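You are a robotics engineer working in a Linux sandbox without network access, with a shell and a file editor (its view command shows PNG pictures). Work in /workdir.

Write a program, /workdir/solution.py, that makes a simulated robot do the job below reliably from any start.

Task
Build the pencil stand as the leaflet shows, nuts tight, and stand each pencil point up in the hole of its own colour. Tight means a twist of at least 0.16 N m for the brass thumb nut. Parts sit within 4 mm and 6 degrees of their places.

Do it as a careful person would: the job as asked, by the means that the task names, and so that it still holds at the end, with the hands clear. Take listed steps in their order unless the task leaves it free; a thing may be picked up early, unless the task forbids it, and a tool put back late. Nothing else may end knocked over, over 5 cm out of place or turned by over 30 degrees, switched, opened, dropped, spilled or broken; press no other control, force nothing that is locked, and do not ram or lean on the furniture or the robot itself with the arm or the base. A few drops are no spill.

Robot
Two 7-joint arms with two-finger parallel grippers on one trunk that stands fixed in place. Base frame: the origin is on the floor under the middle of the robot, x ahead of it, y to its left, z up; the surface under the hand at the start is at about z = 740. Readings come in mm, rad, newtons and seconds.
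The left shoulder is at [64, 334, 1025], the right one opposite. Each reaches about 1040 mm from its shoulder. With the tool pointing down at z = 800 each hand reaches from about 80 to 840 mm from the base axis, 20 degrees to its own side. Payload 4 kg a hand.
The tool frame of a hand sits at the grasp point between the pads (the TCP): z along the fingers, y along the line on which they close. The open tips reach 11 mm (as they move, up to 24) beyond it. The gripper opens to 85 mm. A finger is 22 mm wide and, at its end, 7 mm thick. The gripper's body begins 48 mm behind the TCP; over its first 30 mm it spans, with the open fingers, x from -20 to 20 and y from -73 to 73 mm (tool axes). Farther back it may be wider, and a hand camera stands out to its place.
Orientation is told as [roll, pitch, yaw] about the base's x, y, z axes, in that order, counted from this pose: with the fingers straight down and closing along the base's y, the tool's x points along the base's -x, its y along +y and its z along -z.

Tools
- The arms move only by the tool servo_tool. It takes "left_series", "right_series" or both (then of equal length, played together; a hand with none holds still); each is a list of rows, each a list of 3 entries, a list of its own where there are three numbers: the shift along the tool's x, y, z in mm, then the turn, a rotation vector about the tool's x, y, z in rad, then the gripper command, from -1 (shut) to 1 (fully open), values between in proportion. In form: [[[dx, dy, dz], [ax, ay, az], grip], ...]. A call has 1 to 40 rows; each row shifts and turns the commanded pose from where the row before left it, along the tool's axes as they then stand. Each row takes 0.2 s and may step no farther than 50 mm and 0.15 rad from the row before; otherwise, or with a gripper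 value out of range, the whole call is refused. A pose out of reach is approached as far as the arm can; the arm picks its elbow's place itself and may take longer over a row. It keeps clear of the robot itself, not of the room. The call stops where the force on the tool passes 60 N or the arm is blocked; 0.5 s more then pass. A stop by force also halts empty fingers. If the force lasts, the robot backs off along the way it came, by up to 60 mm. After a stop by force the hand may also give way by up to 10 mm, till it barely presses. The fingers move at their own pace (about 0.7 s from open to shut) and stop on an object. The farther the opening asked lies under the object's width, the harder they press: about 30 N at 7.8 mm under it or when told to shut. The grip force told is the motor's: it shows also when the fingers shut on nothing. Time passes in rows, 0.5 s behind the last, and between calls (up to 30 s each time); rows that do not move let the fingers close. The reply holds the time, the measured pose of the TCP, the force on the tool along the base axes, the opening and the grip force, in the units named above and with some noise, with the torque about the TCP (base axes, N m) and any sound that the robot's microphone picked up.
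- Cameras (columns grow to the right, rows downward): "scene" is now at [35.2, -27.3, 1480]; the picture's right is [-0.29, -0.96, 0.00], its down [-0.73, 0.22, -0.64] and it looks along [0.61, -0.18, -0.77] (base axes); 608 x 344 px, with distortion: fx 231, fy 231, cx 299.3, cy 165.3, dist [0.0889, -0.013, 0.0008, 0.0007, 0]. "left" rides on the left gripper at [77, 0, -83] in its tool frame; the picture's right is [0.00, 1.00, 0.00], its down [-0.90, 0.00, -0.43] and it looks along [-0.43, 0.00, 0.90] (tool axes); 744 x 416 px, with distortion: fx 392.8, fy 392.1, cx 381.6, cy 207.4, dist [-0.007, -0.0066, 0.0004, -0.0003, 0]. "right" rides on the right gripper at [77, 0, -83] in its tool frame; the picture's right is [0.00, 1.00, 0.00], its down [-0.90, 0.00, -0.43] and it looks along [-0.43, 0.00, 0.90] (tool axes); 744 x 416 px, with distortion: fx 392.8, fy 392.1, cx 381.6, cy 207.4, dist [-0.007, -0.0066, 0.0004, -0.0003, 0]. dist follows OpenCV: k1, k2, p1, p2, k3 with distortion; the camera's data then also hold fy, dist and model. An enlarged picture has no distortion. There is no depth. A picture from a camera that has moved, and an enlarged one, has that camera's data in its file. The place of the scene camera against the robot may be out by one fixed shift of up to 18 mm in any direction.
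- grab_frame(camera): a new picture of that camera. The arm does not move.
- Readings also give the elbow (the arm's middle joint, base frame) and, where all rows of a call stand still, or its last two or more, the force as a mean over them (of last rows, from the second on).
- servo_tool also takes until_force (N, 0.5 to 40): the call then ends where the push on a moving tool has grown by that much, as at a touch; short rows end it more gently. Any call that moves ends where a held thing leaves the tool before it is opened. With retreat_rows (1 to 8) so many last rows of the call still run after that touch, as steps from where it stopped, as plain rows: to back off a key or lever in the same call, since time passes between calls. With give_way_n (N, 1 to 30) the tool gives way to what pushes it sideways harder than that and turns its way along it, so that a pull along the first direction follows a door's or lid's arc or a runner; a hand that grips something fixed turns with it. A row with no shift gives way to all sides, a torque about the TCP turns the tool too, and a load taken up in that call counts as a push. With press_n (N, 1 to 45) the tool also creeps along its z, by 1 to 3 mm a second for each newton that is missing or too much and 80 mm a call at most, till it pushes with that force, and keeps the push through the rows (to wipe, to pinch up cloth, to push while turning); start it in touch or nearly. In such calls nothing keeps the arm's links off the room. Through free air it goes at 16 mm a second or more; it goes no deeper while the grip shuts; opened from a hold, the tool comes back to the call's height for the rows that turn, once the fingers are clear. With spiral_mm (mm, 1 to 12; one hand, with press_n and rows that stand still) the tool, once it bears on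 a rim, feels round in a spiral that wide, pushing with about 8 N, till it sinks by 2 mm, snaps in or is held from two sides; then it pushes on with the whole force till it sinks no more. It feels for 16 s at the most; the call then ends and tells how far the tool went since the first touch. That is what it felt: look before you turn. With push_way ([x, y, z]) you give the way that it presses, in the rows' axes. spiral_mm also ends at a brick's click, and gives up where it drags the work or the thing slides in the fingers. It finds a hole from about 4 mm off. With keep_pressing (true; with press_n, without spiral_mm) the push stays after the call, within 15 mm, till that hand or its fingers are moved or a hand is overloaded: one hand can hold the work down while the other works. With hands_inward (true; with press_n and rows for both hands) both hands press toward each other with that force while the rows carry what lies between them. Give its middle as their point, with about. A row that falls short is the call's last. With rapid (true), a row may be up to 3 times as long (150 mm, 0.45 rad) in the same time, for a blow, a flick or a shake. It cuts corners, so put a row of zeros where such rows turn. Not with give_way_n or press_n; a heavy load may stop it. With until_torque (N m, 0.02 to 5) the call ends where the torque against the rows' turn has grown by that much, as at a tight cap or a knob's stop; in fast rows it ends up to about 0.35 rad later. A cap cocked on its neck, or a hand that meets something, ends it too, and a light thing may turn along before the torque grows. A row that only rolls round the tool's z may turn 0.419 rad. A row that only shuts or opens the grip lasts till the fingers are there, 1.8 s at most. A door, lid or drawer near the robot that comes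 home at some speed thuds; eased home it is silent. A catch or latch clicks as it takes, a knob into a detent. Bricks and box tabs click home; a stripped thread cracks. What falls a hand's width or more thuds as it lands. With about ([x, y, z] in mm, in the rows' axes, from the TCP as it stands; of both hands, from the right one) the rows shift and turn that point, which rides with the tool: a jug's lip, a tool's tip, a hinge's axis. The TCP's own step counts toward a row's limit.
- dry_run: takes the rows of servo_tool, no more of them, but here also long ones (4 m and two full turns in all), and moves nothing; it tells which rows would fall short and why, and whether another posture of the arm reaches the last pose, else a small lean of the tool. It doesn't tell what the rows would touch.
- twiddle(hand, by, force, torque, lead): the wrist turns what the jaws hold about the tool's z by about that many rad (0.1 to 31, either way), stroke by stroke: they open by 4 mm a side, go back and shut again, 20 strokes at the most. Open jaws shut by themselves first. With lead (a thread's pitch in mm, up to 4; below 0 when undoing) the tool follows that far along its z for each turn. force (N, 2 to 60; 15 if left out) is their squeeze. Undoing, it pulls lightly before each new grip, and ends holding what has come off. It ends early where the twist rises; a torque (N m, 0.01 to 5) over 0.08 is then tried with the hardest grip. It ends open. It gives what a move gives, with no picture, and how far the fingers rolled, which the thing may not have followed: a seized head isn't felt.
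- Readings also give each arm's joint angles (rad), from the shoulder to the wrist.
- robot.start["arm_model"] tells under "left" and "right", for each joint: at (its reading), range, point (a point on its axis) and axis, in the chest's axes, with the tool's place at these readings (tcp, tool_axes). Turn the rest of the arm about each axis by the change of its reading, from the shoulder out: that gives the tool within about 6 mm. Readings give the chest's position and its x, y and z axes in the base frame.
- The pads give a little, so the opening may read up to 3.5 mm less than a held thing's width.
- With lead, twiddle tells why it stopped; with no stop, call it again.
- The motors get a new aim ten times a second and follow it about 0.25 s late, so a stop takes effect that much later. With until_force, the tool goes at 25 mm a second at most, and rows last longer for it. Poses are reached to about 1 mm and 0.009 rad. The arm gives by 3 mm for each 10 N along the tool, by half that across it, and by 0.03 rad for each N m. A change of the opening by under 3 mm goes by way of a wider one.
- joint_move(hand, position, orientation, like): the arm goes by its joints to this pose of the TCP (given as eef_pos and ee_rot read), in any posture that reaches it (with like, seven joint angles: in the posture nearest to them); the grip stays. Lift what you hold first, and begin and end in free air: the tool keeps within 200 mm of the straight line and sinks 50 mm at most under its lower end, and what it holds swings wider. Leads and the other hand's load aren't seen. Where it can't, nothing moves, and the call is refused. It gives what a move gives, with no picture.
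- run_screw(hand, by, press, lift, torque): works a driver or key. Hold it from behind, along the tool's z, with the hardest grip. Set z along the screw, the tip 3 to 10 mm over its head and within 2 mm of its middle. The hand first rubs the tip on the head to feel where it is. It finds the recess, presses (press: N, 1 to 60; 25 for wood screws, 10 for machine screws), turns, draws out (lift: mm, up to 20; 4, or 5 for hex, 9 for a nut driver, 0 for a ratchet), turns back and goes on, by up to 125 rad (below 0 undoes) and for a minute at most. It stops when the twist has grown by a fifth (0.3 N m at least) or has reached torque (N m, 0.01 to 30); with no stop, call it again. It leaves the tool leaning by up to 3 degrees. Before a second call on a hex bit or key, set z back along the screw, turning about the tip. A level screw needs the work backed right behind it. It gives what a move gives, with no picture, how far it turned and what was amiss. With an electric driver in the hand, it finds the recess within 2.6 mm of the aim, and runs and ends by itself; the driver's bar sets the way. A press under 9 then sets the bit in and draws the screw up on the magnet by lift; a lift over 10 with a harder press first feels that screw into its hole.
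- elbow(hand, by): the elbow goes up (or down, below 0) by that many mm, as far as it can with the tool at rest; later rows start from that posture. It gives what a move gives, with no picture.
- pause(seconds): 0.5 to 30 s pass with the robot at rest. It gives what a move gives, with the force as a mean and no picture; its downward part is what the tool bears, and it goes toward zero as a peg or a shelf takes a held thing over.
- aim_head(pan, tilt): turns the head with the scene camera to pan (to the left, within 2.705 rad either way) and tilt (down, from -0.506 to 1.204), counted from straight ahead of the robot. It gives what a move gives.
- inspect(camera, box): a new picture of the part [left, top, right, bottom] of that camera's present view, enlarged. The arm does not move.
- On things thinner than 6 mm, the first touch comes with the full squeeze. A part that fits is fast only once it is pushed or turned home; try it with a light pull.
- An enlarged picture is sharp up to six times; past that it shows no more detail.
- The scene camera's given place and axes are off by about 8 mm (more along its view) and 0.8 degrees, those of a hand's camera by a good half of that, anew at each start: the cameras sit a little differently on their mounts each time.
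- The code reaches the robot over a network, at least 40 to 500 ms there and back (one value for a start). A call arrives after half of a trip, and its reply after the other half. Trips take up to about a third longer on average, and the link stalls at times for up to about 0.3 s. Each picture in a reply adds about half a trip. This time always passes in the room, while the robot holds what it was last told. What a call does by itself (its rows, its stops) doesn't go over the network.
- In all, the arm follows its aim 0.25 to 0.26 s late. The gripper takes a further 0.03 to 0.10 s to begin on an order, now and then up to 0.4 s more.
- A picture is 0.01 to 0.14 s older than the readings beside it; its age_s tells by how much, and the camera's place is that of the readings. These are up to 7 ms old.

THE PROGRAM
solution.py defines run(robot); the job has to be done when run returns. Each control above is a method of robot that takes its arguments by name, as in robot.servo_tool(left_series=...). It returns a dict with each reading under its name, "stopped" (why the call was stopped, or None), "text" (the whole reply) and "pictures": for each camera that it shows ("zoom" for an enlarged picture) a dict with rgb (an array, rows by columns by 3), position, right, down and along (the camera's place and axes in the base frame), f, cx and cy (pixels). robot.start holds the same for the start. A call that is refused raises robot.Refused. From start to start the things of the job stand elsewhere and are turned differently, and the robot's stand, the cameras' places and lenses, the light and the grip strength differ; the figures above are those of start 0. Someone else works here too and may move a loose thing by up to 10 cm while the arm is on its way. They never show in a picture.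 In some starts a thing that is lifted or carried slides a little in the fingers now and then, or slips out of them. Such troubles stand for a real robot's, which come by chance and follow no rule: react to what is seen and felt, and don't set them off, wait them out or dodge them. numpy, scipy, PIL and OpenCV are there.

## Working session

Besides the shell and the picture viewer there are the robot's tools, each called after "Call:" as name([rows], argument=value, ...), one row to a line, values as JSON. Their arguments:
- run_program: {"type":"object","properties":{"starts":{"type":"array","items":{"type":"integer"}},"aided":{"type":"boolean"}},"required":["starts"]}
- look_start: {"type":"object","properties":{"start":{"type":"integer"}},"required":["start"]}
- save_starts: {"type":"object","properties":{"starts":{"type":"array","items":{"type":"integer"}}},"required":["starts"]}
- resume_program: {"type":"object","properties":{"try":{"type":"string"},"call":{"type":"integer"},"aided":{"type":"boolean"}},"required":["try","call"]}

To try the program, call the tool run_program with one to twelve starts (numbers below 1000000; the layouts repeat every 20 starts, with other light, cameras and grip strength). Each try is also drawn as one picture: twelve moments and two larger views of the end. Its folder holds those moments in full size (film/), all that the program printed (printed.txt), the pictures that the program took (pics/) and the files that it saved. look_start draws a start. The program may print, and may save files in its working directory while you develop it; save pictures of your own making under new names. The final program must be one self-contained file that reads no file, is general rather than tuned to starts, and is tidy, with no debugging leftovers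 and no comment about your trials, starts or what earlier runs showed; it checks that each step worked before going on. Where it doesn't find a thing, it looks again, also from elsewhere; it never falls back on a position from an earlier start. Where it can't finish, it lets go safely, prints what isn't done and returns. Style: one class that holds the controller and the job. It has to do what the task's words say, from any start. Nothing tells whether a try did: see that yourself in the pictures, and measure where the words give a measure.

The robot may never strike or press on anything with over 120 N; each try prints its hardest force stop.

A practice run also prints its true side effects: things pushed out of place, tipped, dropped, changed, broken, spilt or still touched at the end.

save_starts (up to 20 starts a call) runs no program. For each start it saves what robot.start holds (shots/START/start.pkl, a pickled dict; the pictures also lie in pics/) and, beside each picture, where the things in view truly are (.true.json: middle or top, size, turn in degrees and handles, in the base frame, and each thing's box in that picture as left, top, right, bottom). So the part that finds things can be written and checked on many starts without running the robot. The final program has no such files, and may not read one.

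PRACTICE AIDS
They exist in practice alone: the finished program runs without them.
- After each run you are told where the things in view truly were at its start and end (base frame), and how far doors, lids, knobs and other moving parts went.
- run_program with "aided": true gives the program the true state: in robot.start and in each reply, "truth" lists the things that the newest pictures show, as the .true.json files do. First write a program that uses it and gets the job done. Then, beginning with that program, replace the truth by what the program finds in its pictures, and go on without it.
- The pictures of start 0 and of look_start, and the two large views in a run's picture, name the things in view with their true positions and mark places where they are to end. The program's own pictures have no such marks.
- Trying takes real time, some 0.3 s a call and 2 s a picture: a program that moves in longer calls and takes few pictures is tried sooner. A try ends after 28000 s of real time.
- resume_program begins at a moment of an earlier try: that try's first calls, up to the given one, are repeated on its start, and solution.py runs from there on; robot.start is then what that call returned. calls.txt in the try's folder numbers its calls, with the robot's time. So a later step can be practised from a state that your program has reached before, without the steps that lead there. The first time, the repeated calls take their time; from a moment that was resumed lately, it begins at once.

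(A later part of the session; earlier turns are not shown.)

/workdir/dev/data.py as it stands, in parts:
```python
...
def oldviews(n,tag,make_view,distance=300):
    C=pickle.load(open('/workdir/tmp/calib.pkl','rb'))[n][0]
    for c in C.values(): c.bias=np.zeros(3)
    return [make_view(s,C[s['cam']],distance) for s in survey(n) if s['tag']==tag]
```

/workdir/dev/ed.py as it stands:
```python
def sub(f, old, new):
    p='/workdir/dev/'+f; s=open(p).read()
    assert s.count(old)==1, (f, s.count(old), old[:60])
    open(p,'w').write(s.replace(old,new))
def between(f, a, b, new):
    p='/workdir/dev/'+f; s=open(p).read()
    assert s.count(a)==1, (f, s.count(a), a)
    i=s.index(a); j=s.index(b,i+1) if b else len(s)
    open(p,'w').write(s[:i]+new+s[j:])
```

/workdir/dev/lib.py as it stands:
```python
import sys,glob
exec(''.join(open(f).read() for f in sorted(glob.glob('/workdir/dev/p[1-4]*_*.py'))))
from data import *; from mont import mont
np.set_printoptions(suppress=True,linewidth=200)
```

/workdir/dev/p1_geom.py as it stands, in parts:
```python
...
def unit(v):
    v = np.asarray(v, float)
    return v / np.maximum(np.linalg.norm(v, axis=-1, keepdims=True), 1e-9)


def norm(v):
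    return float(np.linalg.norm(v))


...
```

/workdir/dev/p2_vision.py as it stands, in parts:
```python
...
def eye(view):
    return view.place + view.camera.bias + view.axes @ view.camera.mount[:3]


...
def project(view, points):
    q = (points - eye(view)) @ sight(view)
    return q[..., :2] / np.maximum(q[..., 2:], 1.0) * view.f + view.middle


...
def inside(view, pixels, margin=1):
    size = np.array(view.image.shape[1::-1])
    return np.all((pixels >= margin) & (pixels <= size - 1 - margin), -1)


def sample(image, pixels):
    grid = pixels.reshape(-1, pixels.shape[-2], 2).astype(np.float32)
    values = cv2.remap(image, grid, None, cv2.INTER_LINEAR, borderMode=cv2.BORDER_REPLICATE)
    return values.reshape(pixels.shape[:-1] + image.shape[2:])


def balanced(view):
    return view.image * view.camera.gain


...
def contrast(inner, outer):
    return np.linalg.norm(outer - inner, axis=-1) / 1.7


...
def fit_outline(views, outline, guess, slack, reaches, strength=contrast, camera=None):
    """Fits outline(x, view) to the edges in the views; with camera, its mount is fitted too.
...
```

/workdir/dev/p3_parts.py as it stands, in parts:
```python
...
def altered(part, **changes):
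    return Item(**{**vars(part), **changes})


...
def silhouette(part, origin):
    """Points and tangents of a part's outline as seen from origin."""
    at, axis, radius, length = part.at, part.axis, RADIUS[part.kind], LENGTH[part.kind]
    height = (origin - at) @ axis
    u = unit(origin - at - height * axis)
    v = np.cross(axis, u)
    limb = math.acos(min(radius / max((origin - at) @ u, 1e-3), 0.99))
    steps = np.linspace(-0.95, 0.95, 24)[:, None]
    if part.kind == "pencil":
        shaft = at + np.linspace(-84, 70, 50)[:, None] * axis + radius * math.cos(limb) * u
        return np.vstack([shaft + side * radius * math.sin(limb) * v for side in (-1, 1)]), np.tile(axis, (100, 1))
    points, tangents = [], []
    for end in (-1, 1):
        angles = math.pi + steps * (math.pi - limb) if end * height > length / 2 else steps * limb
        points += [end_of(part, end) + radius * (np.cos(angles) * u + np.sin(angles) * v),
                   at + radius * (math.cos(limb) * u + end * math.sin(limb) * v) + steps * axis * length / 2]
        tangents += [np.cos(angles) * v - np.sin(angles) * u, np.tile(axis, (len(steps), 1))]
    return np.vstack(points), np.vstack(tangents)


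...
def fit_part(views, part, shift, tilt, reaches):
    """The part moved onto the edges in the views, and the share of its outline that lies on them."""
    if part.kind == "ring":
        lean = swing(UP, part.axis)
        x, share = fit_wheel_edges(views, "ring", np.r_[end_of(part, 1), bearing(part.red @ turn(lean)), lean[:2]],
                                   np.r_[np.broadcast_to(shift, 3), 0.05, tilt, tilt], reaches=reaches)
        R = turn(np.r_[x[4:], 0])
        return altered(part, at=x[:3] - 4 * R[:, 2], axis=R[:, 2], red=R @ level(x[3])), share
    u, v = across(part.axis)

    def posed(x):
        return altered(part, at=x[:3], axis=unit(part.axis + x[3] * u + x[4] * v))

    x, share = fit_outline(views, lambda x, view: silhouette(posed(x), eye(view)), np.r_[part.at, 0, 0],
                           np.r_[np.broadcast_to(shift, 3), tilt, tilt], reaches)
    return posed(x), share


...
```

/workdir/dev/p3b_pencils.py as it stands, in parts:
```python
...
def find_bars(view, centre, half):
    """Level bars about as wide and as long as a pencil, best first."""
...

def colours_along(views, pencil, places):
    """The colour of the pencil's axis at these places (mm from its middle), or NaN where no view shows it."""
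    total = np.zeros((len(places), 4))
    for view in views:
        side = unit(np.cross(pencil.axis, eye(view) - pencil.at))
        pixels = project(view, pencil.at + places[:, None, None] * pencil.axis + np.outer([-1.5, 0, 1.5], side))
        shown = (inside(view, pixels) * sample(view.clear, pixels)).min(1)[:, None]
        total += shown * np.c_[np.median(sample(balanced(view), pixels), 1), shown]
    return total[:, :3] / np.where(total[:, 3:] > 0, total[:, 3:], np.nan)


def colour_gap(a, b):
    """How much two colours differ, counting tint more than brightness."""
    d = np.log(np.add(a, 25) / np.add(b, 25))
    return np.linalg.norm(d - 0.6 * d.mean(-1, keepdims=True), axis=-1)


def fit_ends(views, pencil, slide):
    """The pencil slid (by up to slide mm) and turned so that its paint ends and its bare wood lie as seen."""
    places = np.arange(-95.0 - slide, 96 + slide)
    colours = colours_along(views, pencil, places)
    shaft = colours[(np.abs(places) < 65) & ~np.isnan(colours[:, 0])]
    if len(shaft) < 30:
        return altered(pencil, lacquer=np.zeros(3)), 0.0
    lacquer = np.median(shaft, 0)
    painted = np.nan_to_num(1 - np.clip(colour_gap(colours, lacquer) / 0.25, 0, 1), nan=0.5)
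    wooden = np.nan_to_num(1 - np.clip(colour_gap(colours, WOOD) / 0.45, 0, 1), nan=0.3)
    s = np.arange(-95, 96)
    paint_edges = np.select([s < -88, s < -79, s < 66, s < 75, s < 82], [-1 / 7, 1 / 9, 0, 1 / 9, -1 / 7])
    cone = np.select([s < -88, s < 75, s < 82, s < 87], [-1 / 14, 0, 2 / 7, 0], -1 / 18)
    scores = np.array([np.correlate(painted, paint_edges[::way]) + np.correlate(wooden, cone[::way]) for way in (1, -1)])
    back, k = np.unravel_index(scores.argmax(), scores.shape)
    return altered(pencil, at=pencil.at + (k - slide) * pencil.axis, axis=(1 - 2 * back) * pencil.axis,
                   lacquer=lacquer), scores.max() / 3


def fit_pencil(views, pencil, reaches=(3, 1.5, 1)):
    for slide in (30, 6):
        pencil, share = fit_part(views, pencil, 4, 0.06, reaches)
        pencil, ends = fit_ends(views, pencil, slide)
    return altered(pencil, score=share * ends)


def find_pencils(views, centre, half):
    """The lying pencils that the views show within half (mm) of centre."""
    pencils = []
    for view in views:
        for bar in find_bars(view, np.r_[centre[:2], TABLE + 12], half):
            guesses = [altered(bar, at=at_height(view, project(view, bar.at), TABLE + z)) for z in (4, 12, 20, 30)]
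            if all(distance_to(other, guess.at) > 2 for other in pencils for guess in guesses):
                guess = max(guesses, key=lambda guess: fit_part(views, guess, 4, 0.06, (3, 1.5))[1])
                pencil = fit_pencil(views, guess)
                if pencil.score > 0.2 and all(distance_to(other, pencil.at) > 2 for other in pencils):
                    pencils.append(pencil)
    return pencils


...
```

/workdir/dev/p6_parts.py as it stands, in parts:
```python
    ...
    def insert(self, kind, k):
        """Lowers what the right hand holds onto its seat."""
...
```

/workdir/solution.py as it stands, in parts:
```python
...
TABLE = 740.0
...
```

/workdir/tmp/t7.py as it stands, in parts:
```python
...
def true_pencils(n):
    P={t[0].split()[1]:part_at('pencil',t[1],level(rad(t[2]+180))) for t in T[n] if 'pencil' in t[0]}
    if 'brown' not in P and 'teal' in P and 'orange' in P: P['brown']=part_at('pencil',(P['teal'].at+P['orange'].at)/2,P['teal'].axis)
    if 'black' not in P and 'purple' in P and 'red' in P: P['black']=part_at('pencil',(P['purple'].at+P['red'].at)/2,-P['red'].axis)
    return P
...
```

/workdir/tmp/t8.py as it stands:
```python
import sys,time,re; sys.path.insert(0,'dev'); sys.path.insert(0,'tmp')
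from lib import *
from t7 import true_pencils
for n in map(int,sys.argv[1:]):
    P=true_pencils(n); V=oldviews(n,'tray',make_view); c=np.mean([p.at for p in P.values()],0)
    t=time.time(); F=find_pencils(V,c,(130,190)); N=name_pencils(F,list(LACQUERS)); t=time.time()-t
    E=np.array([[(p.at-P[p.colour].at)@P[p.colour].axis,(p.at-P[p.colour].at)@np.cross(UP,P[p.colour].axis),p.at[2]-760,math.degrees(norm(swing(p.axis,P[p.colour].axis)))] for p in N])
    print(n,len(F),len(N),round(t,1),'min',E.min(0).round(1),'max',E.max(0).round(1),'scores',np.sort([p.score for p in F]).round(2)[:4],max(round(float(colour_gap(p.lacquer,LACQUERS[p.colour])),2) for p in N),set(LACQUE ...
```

```bash
cd /workdir; sed -i 's/^from t7 import true_pencils/from t7 import true_pencils\nimport lib; exec(open("dev\/p3b_pencils.py").read().replace("(4, 12, 20, 30)","(20,)").replace("pencil, 4, 0.06","pencil, (4,4,.1), 0.02").replace("TABLE + 12","TABLE+20"),vars(lib)); find_pencils=lib.find_pencils/' tmp/t8.py; python3 tmp/t8.py 0 3 11 17; cat > tmp/t9.py <<'E'
import sys; sys.argv=sys.argv[:1]; sys.path.insert(0,'tmp')
from t8 import *
n=0;P=true_pencils(n); V=oldviews(n,'tray',make_view); c=np.mean([p.at for p in P.values()],0)
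for b in lib.find_bars(V[1],c,(130,190)):
    p=lib.fit_pencil(V,b); k=min(P,key=lambda k:norm(P[k].at-p.at))
    print(b.at.round(),b.axis.round(2),round(b.score,2),'->',k,(p.at-P[k].at).round(1),round(p.axis@P[k].axis,2),round(p.score,2),round(lib.fit_ends(V,p,6)[1],2),p.lacquer.round())
E
python3 tmp/t9.py
```

```text
0 14 8 3.1 min [-1.6 -0.9  0.   0.2] max [8.7 1.8 1.  2. ] scores [0.21 0.22 0.23 0.23] 0.27 {'yellow', 'orange', 'brown', 'red'}
3 17 11 2.5 min [-2.2 -1.  -0.1  0.5] max [2.2 2.3 0.2 4. ] scores [0.21 0.22 0.23 0.23] 0.27 {'brown'}
11 17 11 2.6 min [-2.3 -1.1 -0.1  0.3] max [2.5 2.4 0.2 3.7] scores [0.2  0.2  0.21 0.22] 0.3 {'brown'}
17 16 10 3.1 min [-15.4  -1.5  -0.8   0.4] max [  2.5   1.3   0.  176.5] scores [0.2  0.22 0.27 0.3 ] 0.2 {'orange', 'brown'}
[ 700. -331.  760.] [-0.99  0.1   0.  ] 0.93 -> teal [8.6 1.2 0.2] 1.0 0.43 0.51 [ 38. 173. 182.]
[ 682. -532.  760.] [-0.99  0.1   0.  ] 0.92 -> blue [-1.   1.   0.1] 1.0 0.58 0.62 [ 41.  69. 180.]
[ 698. -406.  760.] [-0.99  0.1   0.  ] 0.91 -> white [-0.4  1.   0.1] 1.0 0.72 0.95 [198. 191. 190.]
[ 697. -321.  760.] [-0.99  0.1   0.  ] 0.91 -> teal [ 8.9 10.4  0.4] 1.0 0.28 0.6 [113.  27.  31.]
[ 670. -557.  760.] [-0.99  0.1   0.  ] 0.9 -> grey [-0.7  0.2  0.1] 1.0 0.66 0.82 [125. 123. 131.]
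[ 691. -431.  760.] [-0.99  0.1   0.  ] 0.9 -> green [17.2 -0.1  0.7] 1.0 0.31 0.39 [ 73. 163.  55.]
[ 692. -609.  760.] [-0.99  0.1   0.  ] 0.88 -> pink [-1.2  0.   0.2] 1.0 0.37 0.59 [187. 105. 141.]
[ 686. -456.  760.] [-0.99  0.1   0.  ] 0.87 -> purple [1.  1.3 0.2] 1.0 0.38 0.54 [116.  55. 164.]
[ 701. -584.  760.] [-0.99  0.1   0.  ] 0.86 -> yellow [-2.  -0.1  0.3] 1.0 0.23 0.32 [176. 148.  29.]
[ 690. -618.  760.] [-1.    0.05  0.  ] 0.84 -> pink [ 12.2 -10.7   0. ] 1.0 0.17 0.49 [103.  22.  25.]
[ 701. -380.  760.] [-0.99  0.1   0.  ] 0.82 -> orange [-0.9  2.9 -0.1] 1.0 0.13 0.48 [209. 119.  55.]
[ 695. -484.  760.] [-0.99  0.1   0.  ] 0.81 -> black [ 1.6 -0.7  0. ] 1.0 0.21 0.58 [40. 29. 32.]
[ 698. -353.  760.] [-1.    0.05  0.  ] 0.76 -> brown [34.2  4.2  0.2] -1.0 0.14 0.42 [139.  57.  55.]
[ 642. -398.  760.] [0.1  0.99 0.  ] 0.76 -> green [-48.8   3.7   0. ] -0.01 0.41 0.59 [156.  51.  51.]
[ 680. -390.  760.] [-0.99  0.1   0.  ] 0.72 -> orange [13.8 -8.1  0.1] 1.0 0.39 0.59 [59. 13. 13.]
[ 732. -407.  760.] [0.05 1.   0.  ] 0.7 -> orange [ 38.5 -11.2   0. ] -0.0 0.28 0.41 [160.  50.  53.]
[ 667. -505.  760.] [-0.99  0.1   0.  ] 0.68 -> red [ 2.2  1.  -0.4] 1.0 0.15 0.41 [175.  32.  33.]
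[ 680. -470.  760.] [-0.99  0.1   0.  ] 0.66 -> purple [ 14.8 -12.2   0.1] 1.0 0.23 0.59 [129.  40.  44.]
[ 702. -365.  760.] [-1.    0.05  0.  ] 0.63 -> brown [14.9 -9.1 -0.1] 1.0 0.23 0.6 [62. 17. 18.]
[ 690. -343.  760.] [-0.99  0.1   0.  ] 0.63 -> teal [16.4 -8.7 -0.5] 1.0 0.16 0.49 [68. 19. 20.]
[ 691. -420.  760.] [-0.99  0.1   0.  ] 0.59 -> white [ 13.4 -14.9  -0. ] 1.0 0.15 0.61 [136.  47.  51.]
[ 674. -443.  760.] [-0.95  0.31  0.  ] 0.57 -> green [-21.1  -7.7   0.2] -0.98 0.08 0.43 [106.  46.  49.]
[ 710. -535.  760.] [0.1  0.99 0.  ] 0.54 -> blue [30.4  2.4 -0.1] -0.0 0.17 0.34 [84. 27. 28.]
[ 663. -441.  760.] [0.99 0.16 0.  ] 0.53 -> green [-22.4  -7.1  -0. ] -0.97 0.08 0.41 [93. 39. 40.]
```

```bash
cd /workdir; python3 - <<'E'
import sys; sys.path.insert(0,'/workdir/dev')
from ed import *
sub('p3_parts.py','''        return np.vstack([shaft + side * radius * math.sin(limb) * v for side in (-1, 1)]), np.tile(axis, (100, 1))''','''        return np.vstack([shaft + side * radius * math.sin(limb) * v for side in (-1, 1)]), np.repeat([-axis, axis], 50, 0)''')
sub('p3_parts.py','''    x, share = fit_outline(views, lambda x, view: silhouette(posed(x), eye(view)), np.r_[part.at, 0, 0],
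                           np.r_[np.broadcast_to(shift, 3), tilt, tilt], reaches)''','''    def off_lacquer(inner, outer):
        return 80 * (colour_gap(outer, part.lacquer) - colour_gap(inner, part.lacquer)) + 0.3 * contrast(inner, outer)

    x, share = fit_outline(views, lambda x, view: silhouette(posed(x), eye(view)), np.r_[part.at, 0, 0],
                           np.r_[np.broadcast_to(shift, 3), tilt, tilt], reaches,
                           off_lacquer if part.kind == "pencil" else contrast)''')
between('p3b_pencils.py','def colours_along(','def colour_gap(','''def colours_along(views, pencil, places, width=2.4):
    """The pencil's colour, less its shine, at these places (mm from its middle); NaN where no view shows it."""
    total = np.zeros((len(places), 4))
    for view in views:
        side = width * unit(np.cross(pencil.axis, eye(view) - pencil.at))
        pixels = project(view, pencil.at + places[:, None, None] * pencil.axis + np.outer(np.linspace(-1, 1, 5), side))
        shown = (inside(view, pixels) * sample(view.clear, pixels)).min(1)[:, None]
        total += shown * np.c_[np.percentile(sample(balanced(view), pixels), 35, axis=1), shown]
    return total[:, :3] / np.where(total[:, 3:] > 0, total[:, 3:], np.nan)


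def lacquer_of(views, pencil):
    colours = colours_along(views, pencil, np.arange(-65.0, 65))
    colours = colours[~np.isnan(colours[:, 0])]
    return np.median(colours, 0) if len(colours) else np.zeros(3)


''')
between('p3b_pencils.py','def fit_ends(','def find_pencils(','''def fit_ends(views, pencil, slide):
    """The pencil slid (by up to slide mm) and turned so that its paint ends and its bare wood lie as seen."""
    places, s = np.arange(-95.0 - slide, 96 + slide), np.arange(-95, 96)
    painted = np.nan_to_num(1.3 - colour_gap(colours_along(views, pencil, places), pencil.lacquer) / 0.3, nan=0.5)
    wooden = np.nan_to_num(1.3 - colour_gap(colours_along(views, pencil, places, 1.2), WOOD) / 0.3, nan=0.3)
    ends = np.select([s < -87, s < -79, s < 67, s < 75, s < 83], [-1, 1, 0, 1, -1]) / 16
    cone = np.select([s < -88, s < 76, s < 82], [-0.5 / 7, 0, 1 / 6])
    scores = np.array([np.correlate(np.clip(painted, 0, 1), ends[::way]) + np.correlate(np.clip(wooden, 0, 1), cone[::way])
                       for way in (1, -1)]) / 2
    back, k = np.unravel_index(scores.argmax(), scores.shape)
    return altered(pencil, at=pencil.at + (k - slide) * pencil.axis, axis=(1 - 2 * back) * pencil.axis), scores.max()


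def fit_pencil(views, pencil):
    for slide, reaches in ((35, (3, 2)), (35, (1.5, 1))):
        pencil, share = fit_part(views, altered(pencil, lacquer=lacquer_of(views, pencil)), 4, 0.06, reaches)
        pencil, ends = fit_ends(views, pencil, slide)
    return altered(pencil, score=math.sqrt(share) * ends)


''')
sub('p3b_pencils.py','''        for bar in find_bars(view, np.r_[centre[:2], TABLE + 12], half):
''','''        for bar in find_bars(view, np.r_[centre[:2], TABLE + 12], half):
            bar.lacquer = lacquer_of([view], bar)
''')
sub('p3b_pencils.py','pencil.score > 0.2 and','pencil.score > 0.35 and')
E
sed -i 's/p=lib.fit_pencil(V,b);/p=lib.fit_pencil(V,b);/' tmp/t9.py; python3 tmp/t9.py | cut -c1-150; python3 tmp/t8.py 0 3 11 17
```

```text
[ 700. -331.  760.] [-0.99  0.1   0.  ] 0.93 -> teal [-0.1  0.2  3.7] 1.0 0.58 0.62 [ 27. 158. 166.]
[ 682. -532.  760.] [-0.99  0.1   0.  ] 0.92 -> blue [0.1 1.6 3.5] 1.0 0.69 0.71 [ 37.  63. 169.]
[ 698. -406.  760.] [-0.99  0.1   0.  ] 0.91 -> white [14.8 -3.1 13.8] 1.0 0.42 0.48 [171. 161. 158.]
[ 697. -321.  760.] [-0.99  0.1   0.  ] 0.91 -> teal [ 0.2  3.7 13.1] 1.0 0.51 0.6 [111.  26.  29.]
[ 670. -557.  760.] [-0.99  0.1   0.  ] 0.9 -> grey [-3.   4.4 12.7] 1.0 0.68 0.7 [115. 110. 116.]
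[ 691. -431.  760.] [-0.99  0.1   0.  ] 0.9 -> green [ 3.8 -0.8 14.4] 1.0 0.4 0.47 [ 66. 152.  49.]
[ 692. -609.  760.] [-0.99  0.1   0.  ] 0.88 -> pink [ 0.2  6.  12.7] 1.0 0.33 0.37 [170.  87. 119.]
[ 686. -456.  760.] [-0.99  0.1   0.  ] 0.87 -> purple [11.4 -0.4 16.9] 1.0 0.37 0.46 [101.  43. 141.]
[ 701. -584.  760.] [-0.99  0.1   0.  ] 0.86 -> yellow [-1.7  6.3 15.8] -1.0 0.39 0.45 [157. 125.  21.]
[ 690. -618.  760.] [-1.    0.05  0.  ] 0.84 -> pink [-0.7 -1.8 14.7] 1.0 0.3 0.37 [99. 17. 21.]
[ 701. -380.  760.] [-0.99  0.1   0.  ] 0.82 -> orange [ 1.3 -2.  10.1] 1.0 0.48 0.57 [188.  95.  32.]
[ 695. -484.  760.] [-0.99  0.1   0.  ] 0.81 -> black [ 1.2  0.2 -7.5] 1.0 0.55 0.67 [38. 28. 31.]
[ 698. -353.  760.] [-1.    0.05  0.  ] 0.76 -> brown [37.4  4.3 -0.5] -0.99 0.25 0.56 [136.  55.  52.]
[ 642. -398.  760.] [0.1  0.99 0.  ] 0.76 -> green [-48.9   2.8  -0.2] -0.0 0.49 0.61 [151.  48.  50.]
[ 680. -390.  760.] [-0.99  0.1   0.  ] 0.72 -> orange [13.5 -7.9 -0.3] 1.0 0.39 0.5 [61. 13. 12.]
[ 732. -407.  760.] [0.05 1.   0.  ] 0.7 -> orange [ 38.4 -12.2   0.2] -0.0 0.34 0.44 [155.  49.  51.]
[ 667. -505.  760.] [-0.99  0.1   0.  ] 0.68 -> red [-1.3  1.   3.5] 1.0 0.6 0.65 [157.  23.  25.]
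[ 680. -470.  760.] [-0.99  0.1   0.  ] 0.66 -> black [ 9.5 10.5  3.9] -0.99 0.19 0.56 [126.  40.  44.]
[ 702. -365.  760.] [-1.    0.05  0.  ] 0.63 -> brown [ 6.4 -9.   5.4] 0.99 0.31 0.51 [63. 17. 18.]
[ 690. -343.  760.] [-0.99  0.1   0.  ] 0.63 -> teal [ -9.6   0.9 -19. ] -1.0 0.18 0.29 [66. 17. 19.]
[ 691. -420.  760.] [-0.99  0.1   0.  ] 0.59 -> white [ 23.5 -10.8 -19.1] 1.0 0.2 0.34 [130.  43.  47.]
[ 674. -443.  760.] [-0.95  0.31  0.  ] 0.57 -> purple [19.1  4.4  0.8] 0.97 0.2 0.5 [104.  35.  45.]
[ 710. -535.  760.] [0.1  0.99 0.  ] 0.54 -> grey [33.7  3.7 -3.2] -0.02 0.15 0.43 [84. 25. 27.]
[ 663. -441.  760.] [0.99 0.16 0.  ] 0.53 -> green [-22.2  -7.8   1.7] -0.97 0.13 0.41 [83. 37. 38.]
0 13 10 3.8 min [-3.9 -6.  -7.5  0.3] max [ 15.4   4.1  16.7 175.4] scores [0.36 0.37 0.39 0.4 ] 0.27 {'pink', 'brown'}
3 15 11 3.8 min [-16.3  -4.  -33.1   0.3] max [ 22.9   8.7  23.4 173.7] scores [0.36 0.38 0.41 0.45] 0.18 {'brown'}
11 16 12 4.2 min [-21.4  -4.5 -31.9   0.3] max [ 23.    4.6  24.1 179.3] scores [0.37 0.38 0.38 0.41] 0.16 
17 15 12 3.4 min [-17.   -1.5  -6.9   0.5] max [  1.    4.1   3.7 179.5] scores [0.39 0.4  0.46 0.49] 0.12 
```

```bash
cd /workdir; ls; ls dev tmp runs; wc -l dev/*.py; cat dev/build.sh
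```

```text
__pycache__
dev
pics
runs
shots
solution.py
start0
tmp
dev:
base.py
build.sh
ctl0.py
data.py
ed.py
harness.py
kin.py
lg.py
lib.py
mont.py
p1_geom.py
p2_vision.py
p3_parts.py
p3b_pencils.py
p4_plan.py
p5_job.py
p6_parts.py
pm.py
survey_run.py
tail_parts.py
tail_survey.py
vis0.py

runs:
002_start7
003_start0
004_start1
005_start1
006_start0
007_start0
008_start0
008_start13
009_start14
009_start15
010_start0
010_start1
010_start10
010_start11
010_start2
010_start3
010_start4
010_start5
010_start6
010_start7
010_start8
010_start9
011_start12
011_start13
011_start16
011_start17
011_start18
011_start19
012_start0
012_start4
013_start0
014_start0
014_start15
014_start4
015_start0
015_start12
016_start0
016_start12

tmp:
calib.pkl
err0l.npy
err0r.npy
fit_base.py
fit_ring.py
grip.py
leaf.png
m.png
scenes.png
scenes0.png
scenes1.png
scenes2.png
scenes3.png
t.py
t1.py
t2.py
t3.py
t4.py
t5.py
t6.py
t7.py
t8.py
t9.py
truths.txt
   63 dev/base.py
   85 dev/ctl0.py
   29 dev/data.py
    9 dev/ed.py
   41 dev/harness.py
   44 dev/kin.py
   15 dev/lg.py
    4 dev/lib.py
   14 dev/mont.py
  103 dev/p1_geom.py
  221 dev/p2_vision.py
  231 dev/p3_parts.py
   92 dev/p3b_pencils.py
   66 dev/p4_plan.py
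  319 dev/p5_job.py
  197 dev/p6_parts.py
   10 dev/pm.py
   27 dev/survey_run.py
   15 dev/tail_parts.py
   17 dev/tail_survey.py
   55 dev/vis0.py
 1657 total
#!/bin/bash
# build.sh [tail]  -> solution.py (with a tail: dev harness included)
cd /workdir
if [ -z "$1" ]; then cat $(ls dev/p[1-9]*_*.py | LC_ALL=C sort) dev/final_tail.py > solution.py; else cat $(ls dev/p[1-9]*_*.py | LC_ALL=C sort) dev/harness.py dev/tail_$1.py > solution.py; fi
python3 -m pyflakes solution.py 2>/dev/null || python3 -m py_compile solution.py
```

```bash
cd /workdir; cat dev/p1_geom.py dev/p2_vision.py
```

```text
import math
from itertools import product
from operator import itemgetter
from types import SimpleNamespace as Item

import cv2
import numpy as np
from scipy import ndimage
from scipy.optimize import least_squares, linear_sum_assignment
from scipy.spatial import cKDTree
from scipy.spatial.transform import Rotation

rad = math.radians
UP = np.array([0.0, 0.0, 1.0])
HANDS = ("left", "right")
TABLE = 740.0
UPPER_ARM, FOREARM, WRIST = 420.8, 314.5, 309.5
CAMERA_AT = np.array([77.0, 0.0, -83.0])
CAMERA_AXES = np.array([[0, -0.903, -0.43], [1, 0, 0], [0, -0.43, 0.903]])
SIGHTLINE = np.array([-0.334, 0.0, 0.943])
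TABLE_COLOUR = np.array([120, 132, 134], np.float32)
HOLE_CIRCLE, HOLE_RADIUS, STUD_CIRCLE = 56.0, 4.65, 36.0
BASE_TOP = 766.0
RADIUS = {"base": 71.5, "stud": 3.0, "spacer": 9.0, "ring": 69.5, "nut": 11.7, "cup": 20.0, "pencil": 3.8}
LENGTH = {"base": 26.0, "stud": 66.0, "spacer": 50.0, "ring": 8.0, "nut": 13.0, "cup": 85.0, "pencil": 175.0}
WIDTH = {"spacer": 18.0, "ring": 51.0, "nut": 23.0, "cup": 40.0, "pencil": 7.6}
CHAMFER = {"base": 2.0, "ring": 1.2}
PAINTS = {"red": (171, 40, 40), "orange": (196, 108, 30), "yellow": (195, 170, 25), "green": (55, 125, 40),
          "teal": (35, 130, 135), "blue": (45, 70, 160), "purple": (108, 68, 150), "pink": (204, 126, 165),
          "white": (205, 203, 205), "grey": (128, 130, 135), "black": (45, 42, 42), "brown": (110, 70, 45)}
WOOD = (150, 110, 88)
LACQUERS = {"red": (151, 19, 20), "orange": (177, 85, 16), "yellow": (157, 126, 9), "green": (66, 148, 44),
            "teal": (17, 147, 156), "blue": (36, 63, 171), "purple": (99, 40, 141), "pink": (172, 89, 121),
            "white": (156, 149, 147), "grey": (114, 113, 120), "black": (30, 22, 24), "brown": (105, 58, 26)}


def unit(v):
    v = np.asarray(v, float)
    return v / np.maximum(np.linalg.norm(v, axis=-1, keepdims=True), 1e-9)


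def norm(v):
    return float(np.linalg.norm(v))


def wrap(angle, period=2 * math.pi):
    return (angle + period / 2) % period - period / 2


def level(angle):
    return np.array([math.cos(angle), math.sin(angle), 0.0])


def bearing(v):
    return math.atan2(v[1], v[0])


def turn(rotvec):
    return cv2.Rodrigues(np.array(rotvec, float))[0]


def turn_of(R):
    return Rotation.from_matrix(R).as_rotvec()


def swing(a, b):
    """The rotation vector of the shortest turn that takes direction a to b."""
    axis = np.cross(a, b)
    return unit(axis) * math.atan2(norm(axis), np.dot(a, b))


def tool_axes(heading, lean=0.0):
    """Fingers down with the camera toward heading, then the tips swung that way by lean."""
    x = level(heading) * math.cos(lean) + UP * math.sin(lean)
    z = level(heading) * math.sin(lean) - UP * math.cos(lean)
    return np.c_[x, np.cross(z, x), z]


def wrist_distance(shoulder, p, R):
    return norm(p - WRIST * R[:, 2] - shoulder)


def roll_of(shoulder, p, R):
    """The hand's roll, counted from the posture with the camera facing away from the shoulder."""
    plain = turn(swing(-UP, R[:, 2])) @ tool_axes(bearing(p - WRIST * R[:, 2] - shoulder))
    return math.atan2(R[:, 0] @ plain[:, 1], R[:, 0] @ plain[:, 0])


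def reach(shoulder, p, R):
    """How far (mm) a pose lies within the reach of an arm with its elbow up and its wrist bent down."""
    span = p - WRIST * R[:, 2] - shoulder
    d, side = norm(span), unit(np.cross(UP, span))
    bend = math.acos(np.clip((FOREARM ** 2 + d * d - UPPER_ARM ** 2) / (2 * FOREARM * d), -1, 1))
    forearm = turn(side * bend) @ span / d
    return min(729 - d, d - 280, (span - FOREARM * forearm) @ np.cross(side, UP) - 80,
               200 * (R[:, 2] @ np.cross(side, forearm) - 0.2), 200 * (R[:, 2] @ forearm + 0.35),
               200 * (rad(140) - abs(roll_of(shoulder, p, R))), norm((shoulder + span)[:2] * [1, 0.7]) - 200)


def strain(shoulder, p, R):
    """A cost that grows as the hand leans and rolls."""
    return 60 * (1 + R[2, 2]) + 8 * abs(roll_of(shoulder, p, R))

# Pictures. A view is one picture with its camera's place and the camera's shared corrections.

def make_view(picture, camera, distance=400.0, gap=85.0):
    u, _, vt = np.linalg.svd(np.c_[picture["right"], picture["down"], picture["along"]])
    view = Item(image=cv2.GaussianBlur(picture["rgb"].astype(np.float32), (0, 0), 0.9), camera=camera,
                place=np.array(picture["position"], float), axes=u @ vt, f=picture["f"], distance=distance,
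                middle=np.array([picture["cx"], picture["cy"]]), clear=np.ones(picture["rgb"].shape[:2], np.uint8))
    tool = view.axes @ CAMERA_AXES.T
    for middle, half in list(zip(*hand_boxes(gap)))[:8]:
        corners = view.place + (middle - CAMERA_AT + (half + 1.5) * CORNERS) @ tool.T
        cv2.fillConvexPoly(view.clear, cv2.convexHull(np.int32(project(view, corners))), 0)
    return view


def eye(view):
    return view.place + view.camera.bias + view.axes @ view.camera.mount[:3]


def sight(view):
    return view.axes @ turn(view.camera.mount[3:] / 1000)


def project(view, points):
    q = (points - eye(view)) @ sight(view)
    return q[..., :2] / np.maximum(q[..., 2:], 1.0) * view.f + view.middle


def ray(view, pixels):
    q = (np.asarray(pixels, float) - view.middle) / view.f
    return np.concatenate([q, np.ones_like(q[..., :1])], -1) @ sight(view).T


def at_height(view, pixels, z):
    d = ray(view, pixels)
    return eye(view) + d * (z - eye(view)[2]) / np.minimum(d[..., 2:], -0.01)


def inside(view, pixels, margin=1):
    size = np.array(view.image.shape[1::-1])
    return np.all((pixels >= margin) & (pixels <= size - 1 - margin), -1)


def sample(image, pixels):
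    grid = pixels.reshape(-1, pixels.shape[-2], 2).astype(np.float32)
    values = cv2.remap(image, grid, None, cv2.INTER_LINEAR, borderMode=cv2.BORDER_REPLICATE)
    return values.reshape(pixels.shape[:-1] + image.shape[2:])


def balanced(view):
    return view.image * view.camera.gain


def table_colour(view):
    """The colour of the commonest tint in the picture."""
    colours = view.image[::4, ::4].reshape(-1, 3)
    colours = colours[colours.min(1) > 60]
    tint = np.log(colours[:, [0, 2]] / colours[:, 1:2])
    counts, red, blue = np.histogram2d(*tint.T, bins=60, range=[[-0.3, 0.3]] * 2)
    i, j = np.unravel_index(cv2.GaussianBlur(counts, (0, 0), 1.5).argmax(), counts.shape)
    return np.median(colours[np.hypot(tint[:, 0] - red[i] - 0.005, tint[:, 1] - blue[j] - 0.005) < 0.03], 0)


def floor_plan(centre, half, step):
    """A level grid of points; its columns run along x and its rows along y."""
    x, y = np.meshgrid(*[np.arange(-h, h + step / 2, step) for h in np.broadcast_to(half, 2)])
    return np.stack([x, y, 0 * x], -1) + centre


def around(centre, radius, angles):
    angles = np.asarray(angles, float)
    return centre + radius * np.stack([np.cos(angles), np.sin(angles), 0 * angles], -1)


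def circles(centres, radius, count=20):
    """Points and tangents of level circles."""
    angles = np.arange(count) * 2 * math.pi / count
    points = around(np.reshape(centres, (-1, 1, 3)), radius, angles)
    return points.reshape(-1, 3), np.tile(around(0, 1, angles + math.pi / 2), (len(points), 1))


def find_edges(view, points, tangents, reach, strength):
    """Searches across an outline, within reach (mm), for the best edge at each point."""
    pixels = project(view, points)
    along = unit(project(view, points + 0.1 * tangents) - pixels)
    outward = np.c_[-along[:, 1], along[:, 0]]
    scale = view.f / norm(points.mean(0) - eye(view))
    steps = np.arange(-reach * scale - 2, reach * scale + 2.5, 0.5)
    profile = sample(balanced(view), pixels[:, None] + outward[:, None] * steps[:, None])
    score = strength(profile[:, :-4], profile[:, 4:]) * np.exp(-0.3 * (steps[2:-2] / steps[0]) ** 2)
    k, i = score[:, 1:-1].argmax(1) + 1, np.arange(len(points))
    a, b, c = score[i, k - 1], score[i, k], score[i, k + 1]
    shift = steps[k + 2] + np.clip((a - c) / (4 * np.minimum(a - 2 * b + c, -1e-6)), -0.5, 0.5)
    weight = np.clip(b / 12, 0, 1) * (b >= np.maximum(a, c)) * inside(view, pixels, 3) * sample(view.clear, pixels)
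    return pixels + outward * shift[:, None], outward / scale, weight


def contrast(inner, outer):
    return np.linalg.norm(outer - inner, axis=-1) / 1.7


def darker_inside(inner, outer):
    return (outer - inner).mean(-1)


def fit_outline(views, outline, guess, slack, reaches, strength=contrast, camera=None):
    """Fits outline(x, view) to the edges in the views; with camera, its mount is fitted too.

    Returns x and the share of the outline that lies on an edge."""
    n = len(guess)
    x = np.r_[guess, camera.mount if camera else []]
    prior, slack = x.copy(), np.r_[slack, [5.0] * 3 + [10.0] * 3 if camera else []]

    def misses(x):
        if camera:
            camera.mount = x[n:].copy()
        return np.concatenate([((project(v, outline(x[:n], v)[0]) - found) * outward).sum(1)
                               for v, (found, outward, _) in zip(views, edges)])

    for reach in reaches:
        edges = [find_edges(v, *outline(x[:n], v), reach, strength) for v in views]
        weight, soft = np.concatenate([e[2] for e in edges]), max(reach / 4, 0.2)
        for _ in range(3):
            miss = misses(x)
            slope = np.stack([(misses(x + 1e-3 * d) - miss) / 1e-3 for d in np.eye(len(x))], 1)
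            trust = weight / (soft ** 2 + miss ** 2)
            x = x - np.linalg.solve(slope.T * trust @ slope + np.diag(slack ** -2.0),
                                    slope.T @ (trust * miss) + (x - prior) / slack ** 2)
        miss = misses(x)
    return x[:n], float(np.mean(weight * (np.abs(miss) < 0.6)))


# The base and the ring. A wheel's pose is x, y, z of its top and the angle of its first (red) hole.

def holes_of(wheel):
    return around(wheel[:3], HOLE_CIRCLE, wheel[3] - np.arange(12) * math.pi / 6)


def studs_of(wheel):
    return around(wheel[:3], STUD_CIRCLE, wheel[3] - math.pi / 4 - np.arange(3) * 2 * math.pi / 3)


def without_glare(image, step):
    return image - cv2.GaussianBlur(image.mean(2), (0, 0), 4 / step)[..., None]


def wheel_pattern(kind, angle, step):
    grid = floor_plan(np.zeros(3), step * math.ceil(68 / step), step)
    radius = np.linalg.norm(grid, axis=-1)
    sector = np.round((angle - np.arctan2(grid[..., 1], grid[..., 0])) * 6 / math.pi).astype(int) % 12
    pattern = np.array(list(PAINTS.values()) if kind == "ring" else [(170, 165, 160)] * 12, np.float32)[sector]
    pattern[np.linalg.norm(grid - holes_of(np.r_[0, 0, 0, angle])[sector], axis=-1) < 5] = (85, 75, 65)
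    return without_glare(cv2.GaussianBlur(pattern, (0, 0), 0.7), step), np.float32((radius > 46) & (radius < 66))


def match_wheel(view, kind, centre, half, step, angles):
    """The best match of the wheel's pattern within half (mm) of centre: its score and pose."""
    edge = math.ceil(68 / step)
    grid = floor_plan(np.asarray(centre, float), np.add(half, edge * step), step)
    pixels = project(view, grid)
    plan = sample(cv2.GaussianBlur(balanced(view), (0, 0), 0.3 * step * view.f / norm(eye(view) - centre)), pixels)
    plan = without_glare(plan, step) * inside(view, pixels)[..., None]
    band = wheel_pattern(kind, 0, step)[1]
    spread = sum(cv2.matchTemplate(c * c, band, cv2.TM_CCORR) - cv2.matchTemplate(c, band, cv2.TM_CCORR) ** 2 / band.sum()
                 for c in cv2.split(plan))
    best = -1.0, None
    for angle in angles:
        pattern = wheel_pattern(kind, angle, step)[0]
        pattern = (pattern - pattern[band > 0].mean(0)) * band[..., None]
        score = cv2.matchTemplate(plan, pattern / norm(pattern), cv2.TM_CCORR) / np.sqrt(np.abs(spread) + 50 * band.sum())
        i, j = np.unravel_index(score.argmax(), score.shape)
        if score[i, j] > best[0]:
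            best = float(score[i, j]), np.r_[grid[i + edge, j + edge], angle]
    return best


def find_wheel(view, kind, centre, half):
    angles = np.arange(0, 360, 10) if kind == "ring" else np.arange(0, 30, 3)
    _, wheel = match_wheel(view, kind, centre, half, 2.5, np.radians(angles))
    return match_wheel(view, kind, wheel[:3], 5, 1.0, wheel[3] + np.radians(np.arange(-7, 8)))


def fit_wheel(views, kind, sightings, camera=None, known=None):
    """The pose that explains the wheel's rough pose in each view, made exact on its edges.

    With camera its mount is fitted too, and a known pose then gives the height and the angle."""
    period = 2 * math.pi if kind == "ring" else math.pi / 6
    first = sightings[0] if known is None else known
    seen = [project(v, holes_of(np.r_[s[:3], first[3] + wrap(s[3] - first[3], period)]))
            for v, s in zip(views, sightings)]
    slack = [20.0, 20.0, 5.0 if len(views) > 1 and known is None else 0.01, 1.0 if known is None else 0.003]

    def misses(x):
        if camera:
            camera.mount = x[4:].copy()
        return np.concatenate([(project(v, holes_of(x)) - s).ravel() for v, s in zip(views, seen)]
                              + [(x[:4] - first) / slack, x[4:] / 3])

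    wheel = least_squares(misses, np.r_[first, camera.mount if camera else []]).x
    misses(wheel)
    return fit_wheel_edges(views, kind, wheel[:4], slack, camera)


def fit_wheel_edges(views, kind, wheel, slack, camera=None, reaches=(1.5, 1, 0.6, 0.6)):
    """Fits a wheel's pose, which may go on with its tilts about x and y, to the edges of its holes."""
    def outline(x, view):
        points, tangents = circles(holes_of(x) - UP * CHAMFER[kind], HOLE_RADIUS)
        if kind == "ring":
            points, tangents = [np.vstack(pair) for pair in zip((points, tangents), circles(x[:3], 45.0, 120))]
        tilt = turn(np.r_[x[4:], 0, 0, 0][:3])
        return x[:3] + (points - x[:3]) @ tilt.T, tangents @ tilt.T

    return fit_outline(views, outline, wheel, slack, reaches, contrast if kind == "ring" else darker_inside, camera)


def fit_camera(views, base, known=None):
    """Fits the mount of the views' camera together with the pose of the base."""
    for half in (25, 6):
        sightings = [find_wheel(v, "base", base[:3], half)[1] for v in views]
        base, share = fit_wheel(views, "base", sightings, views[0].camera, known)
    return base, share
```

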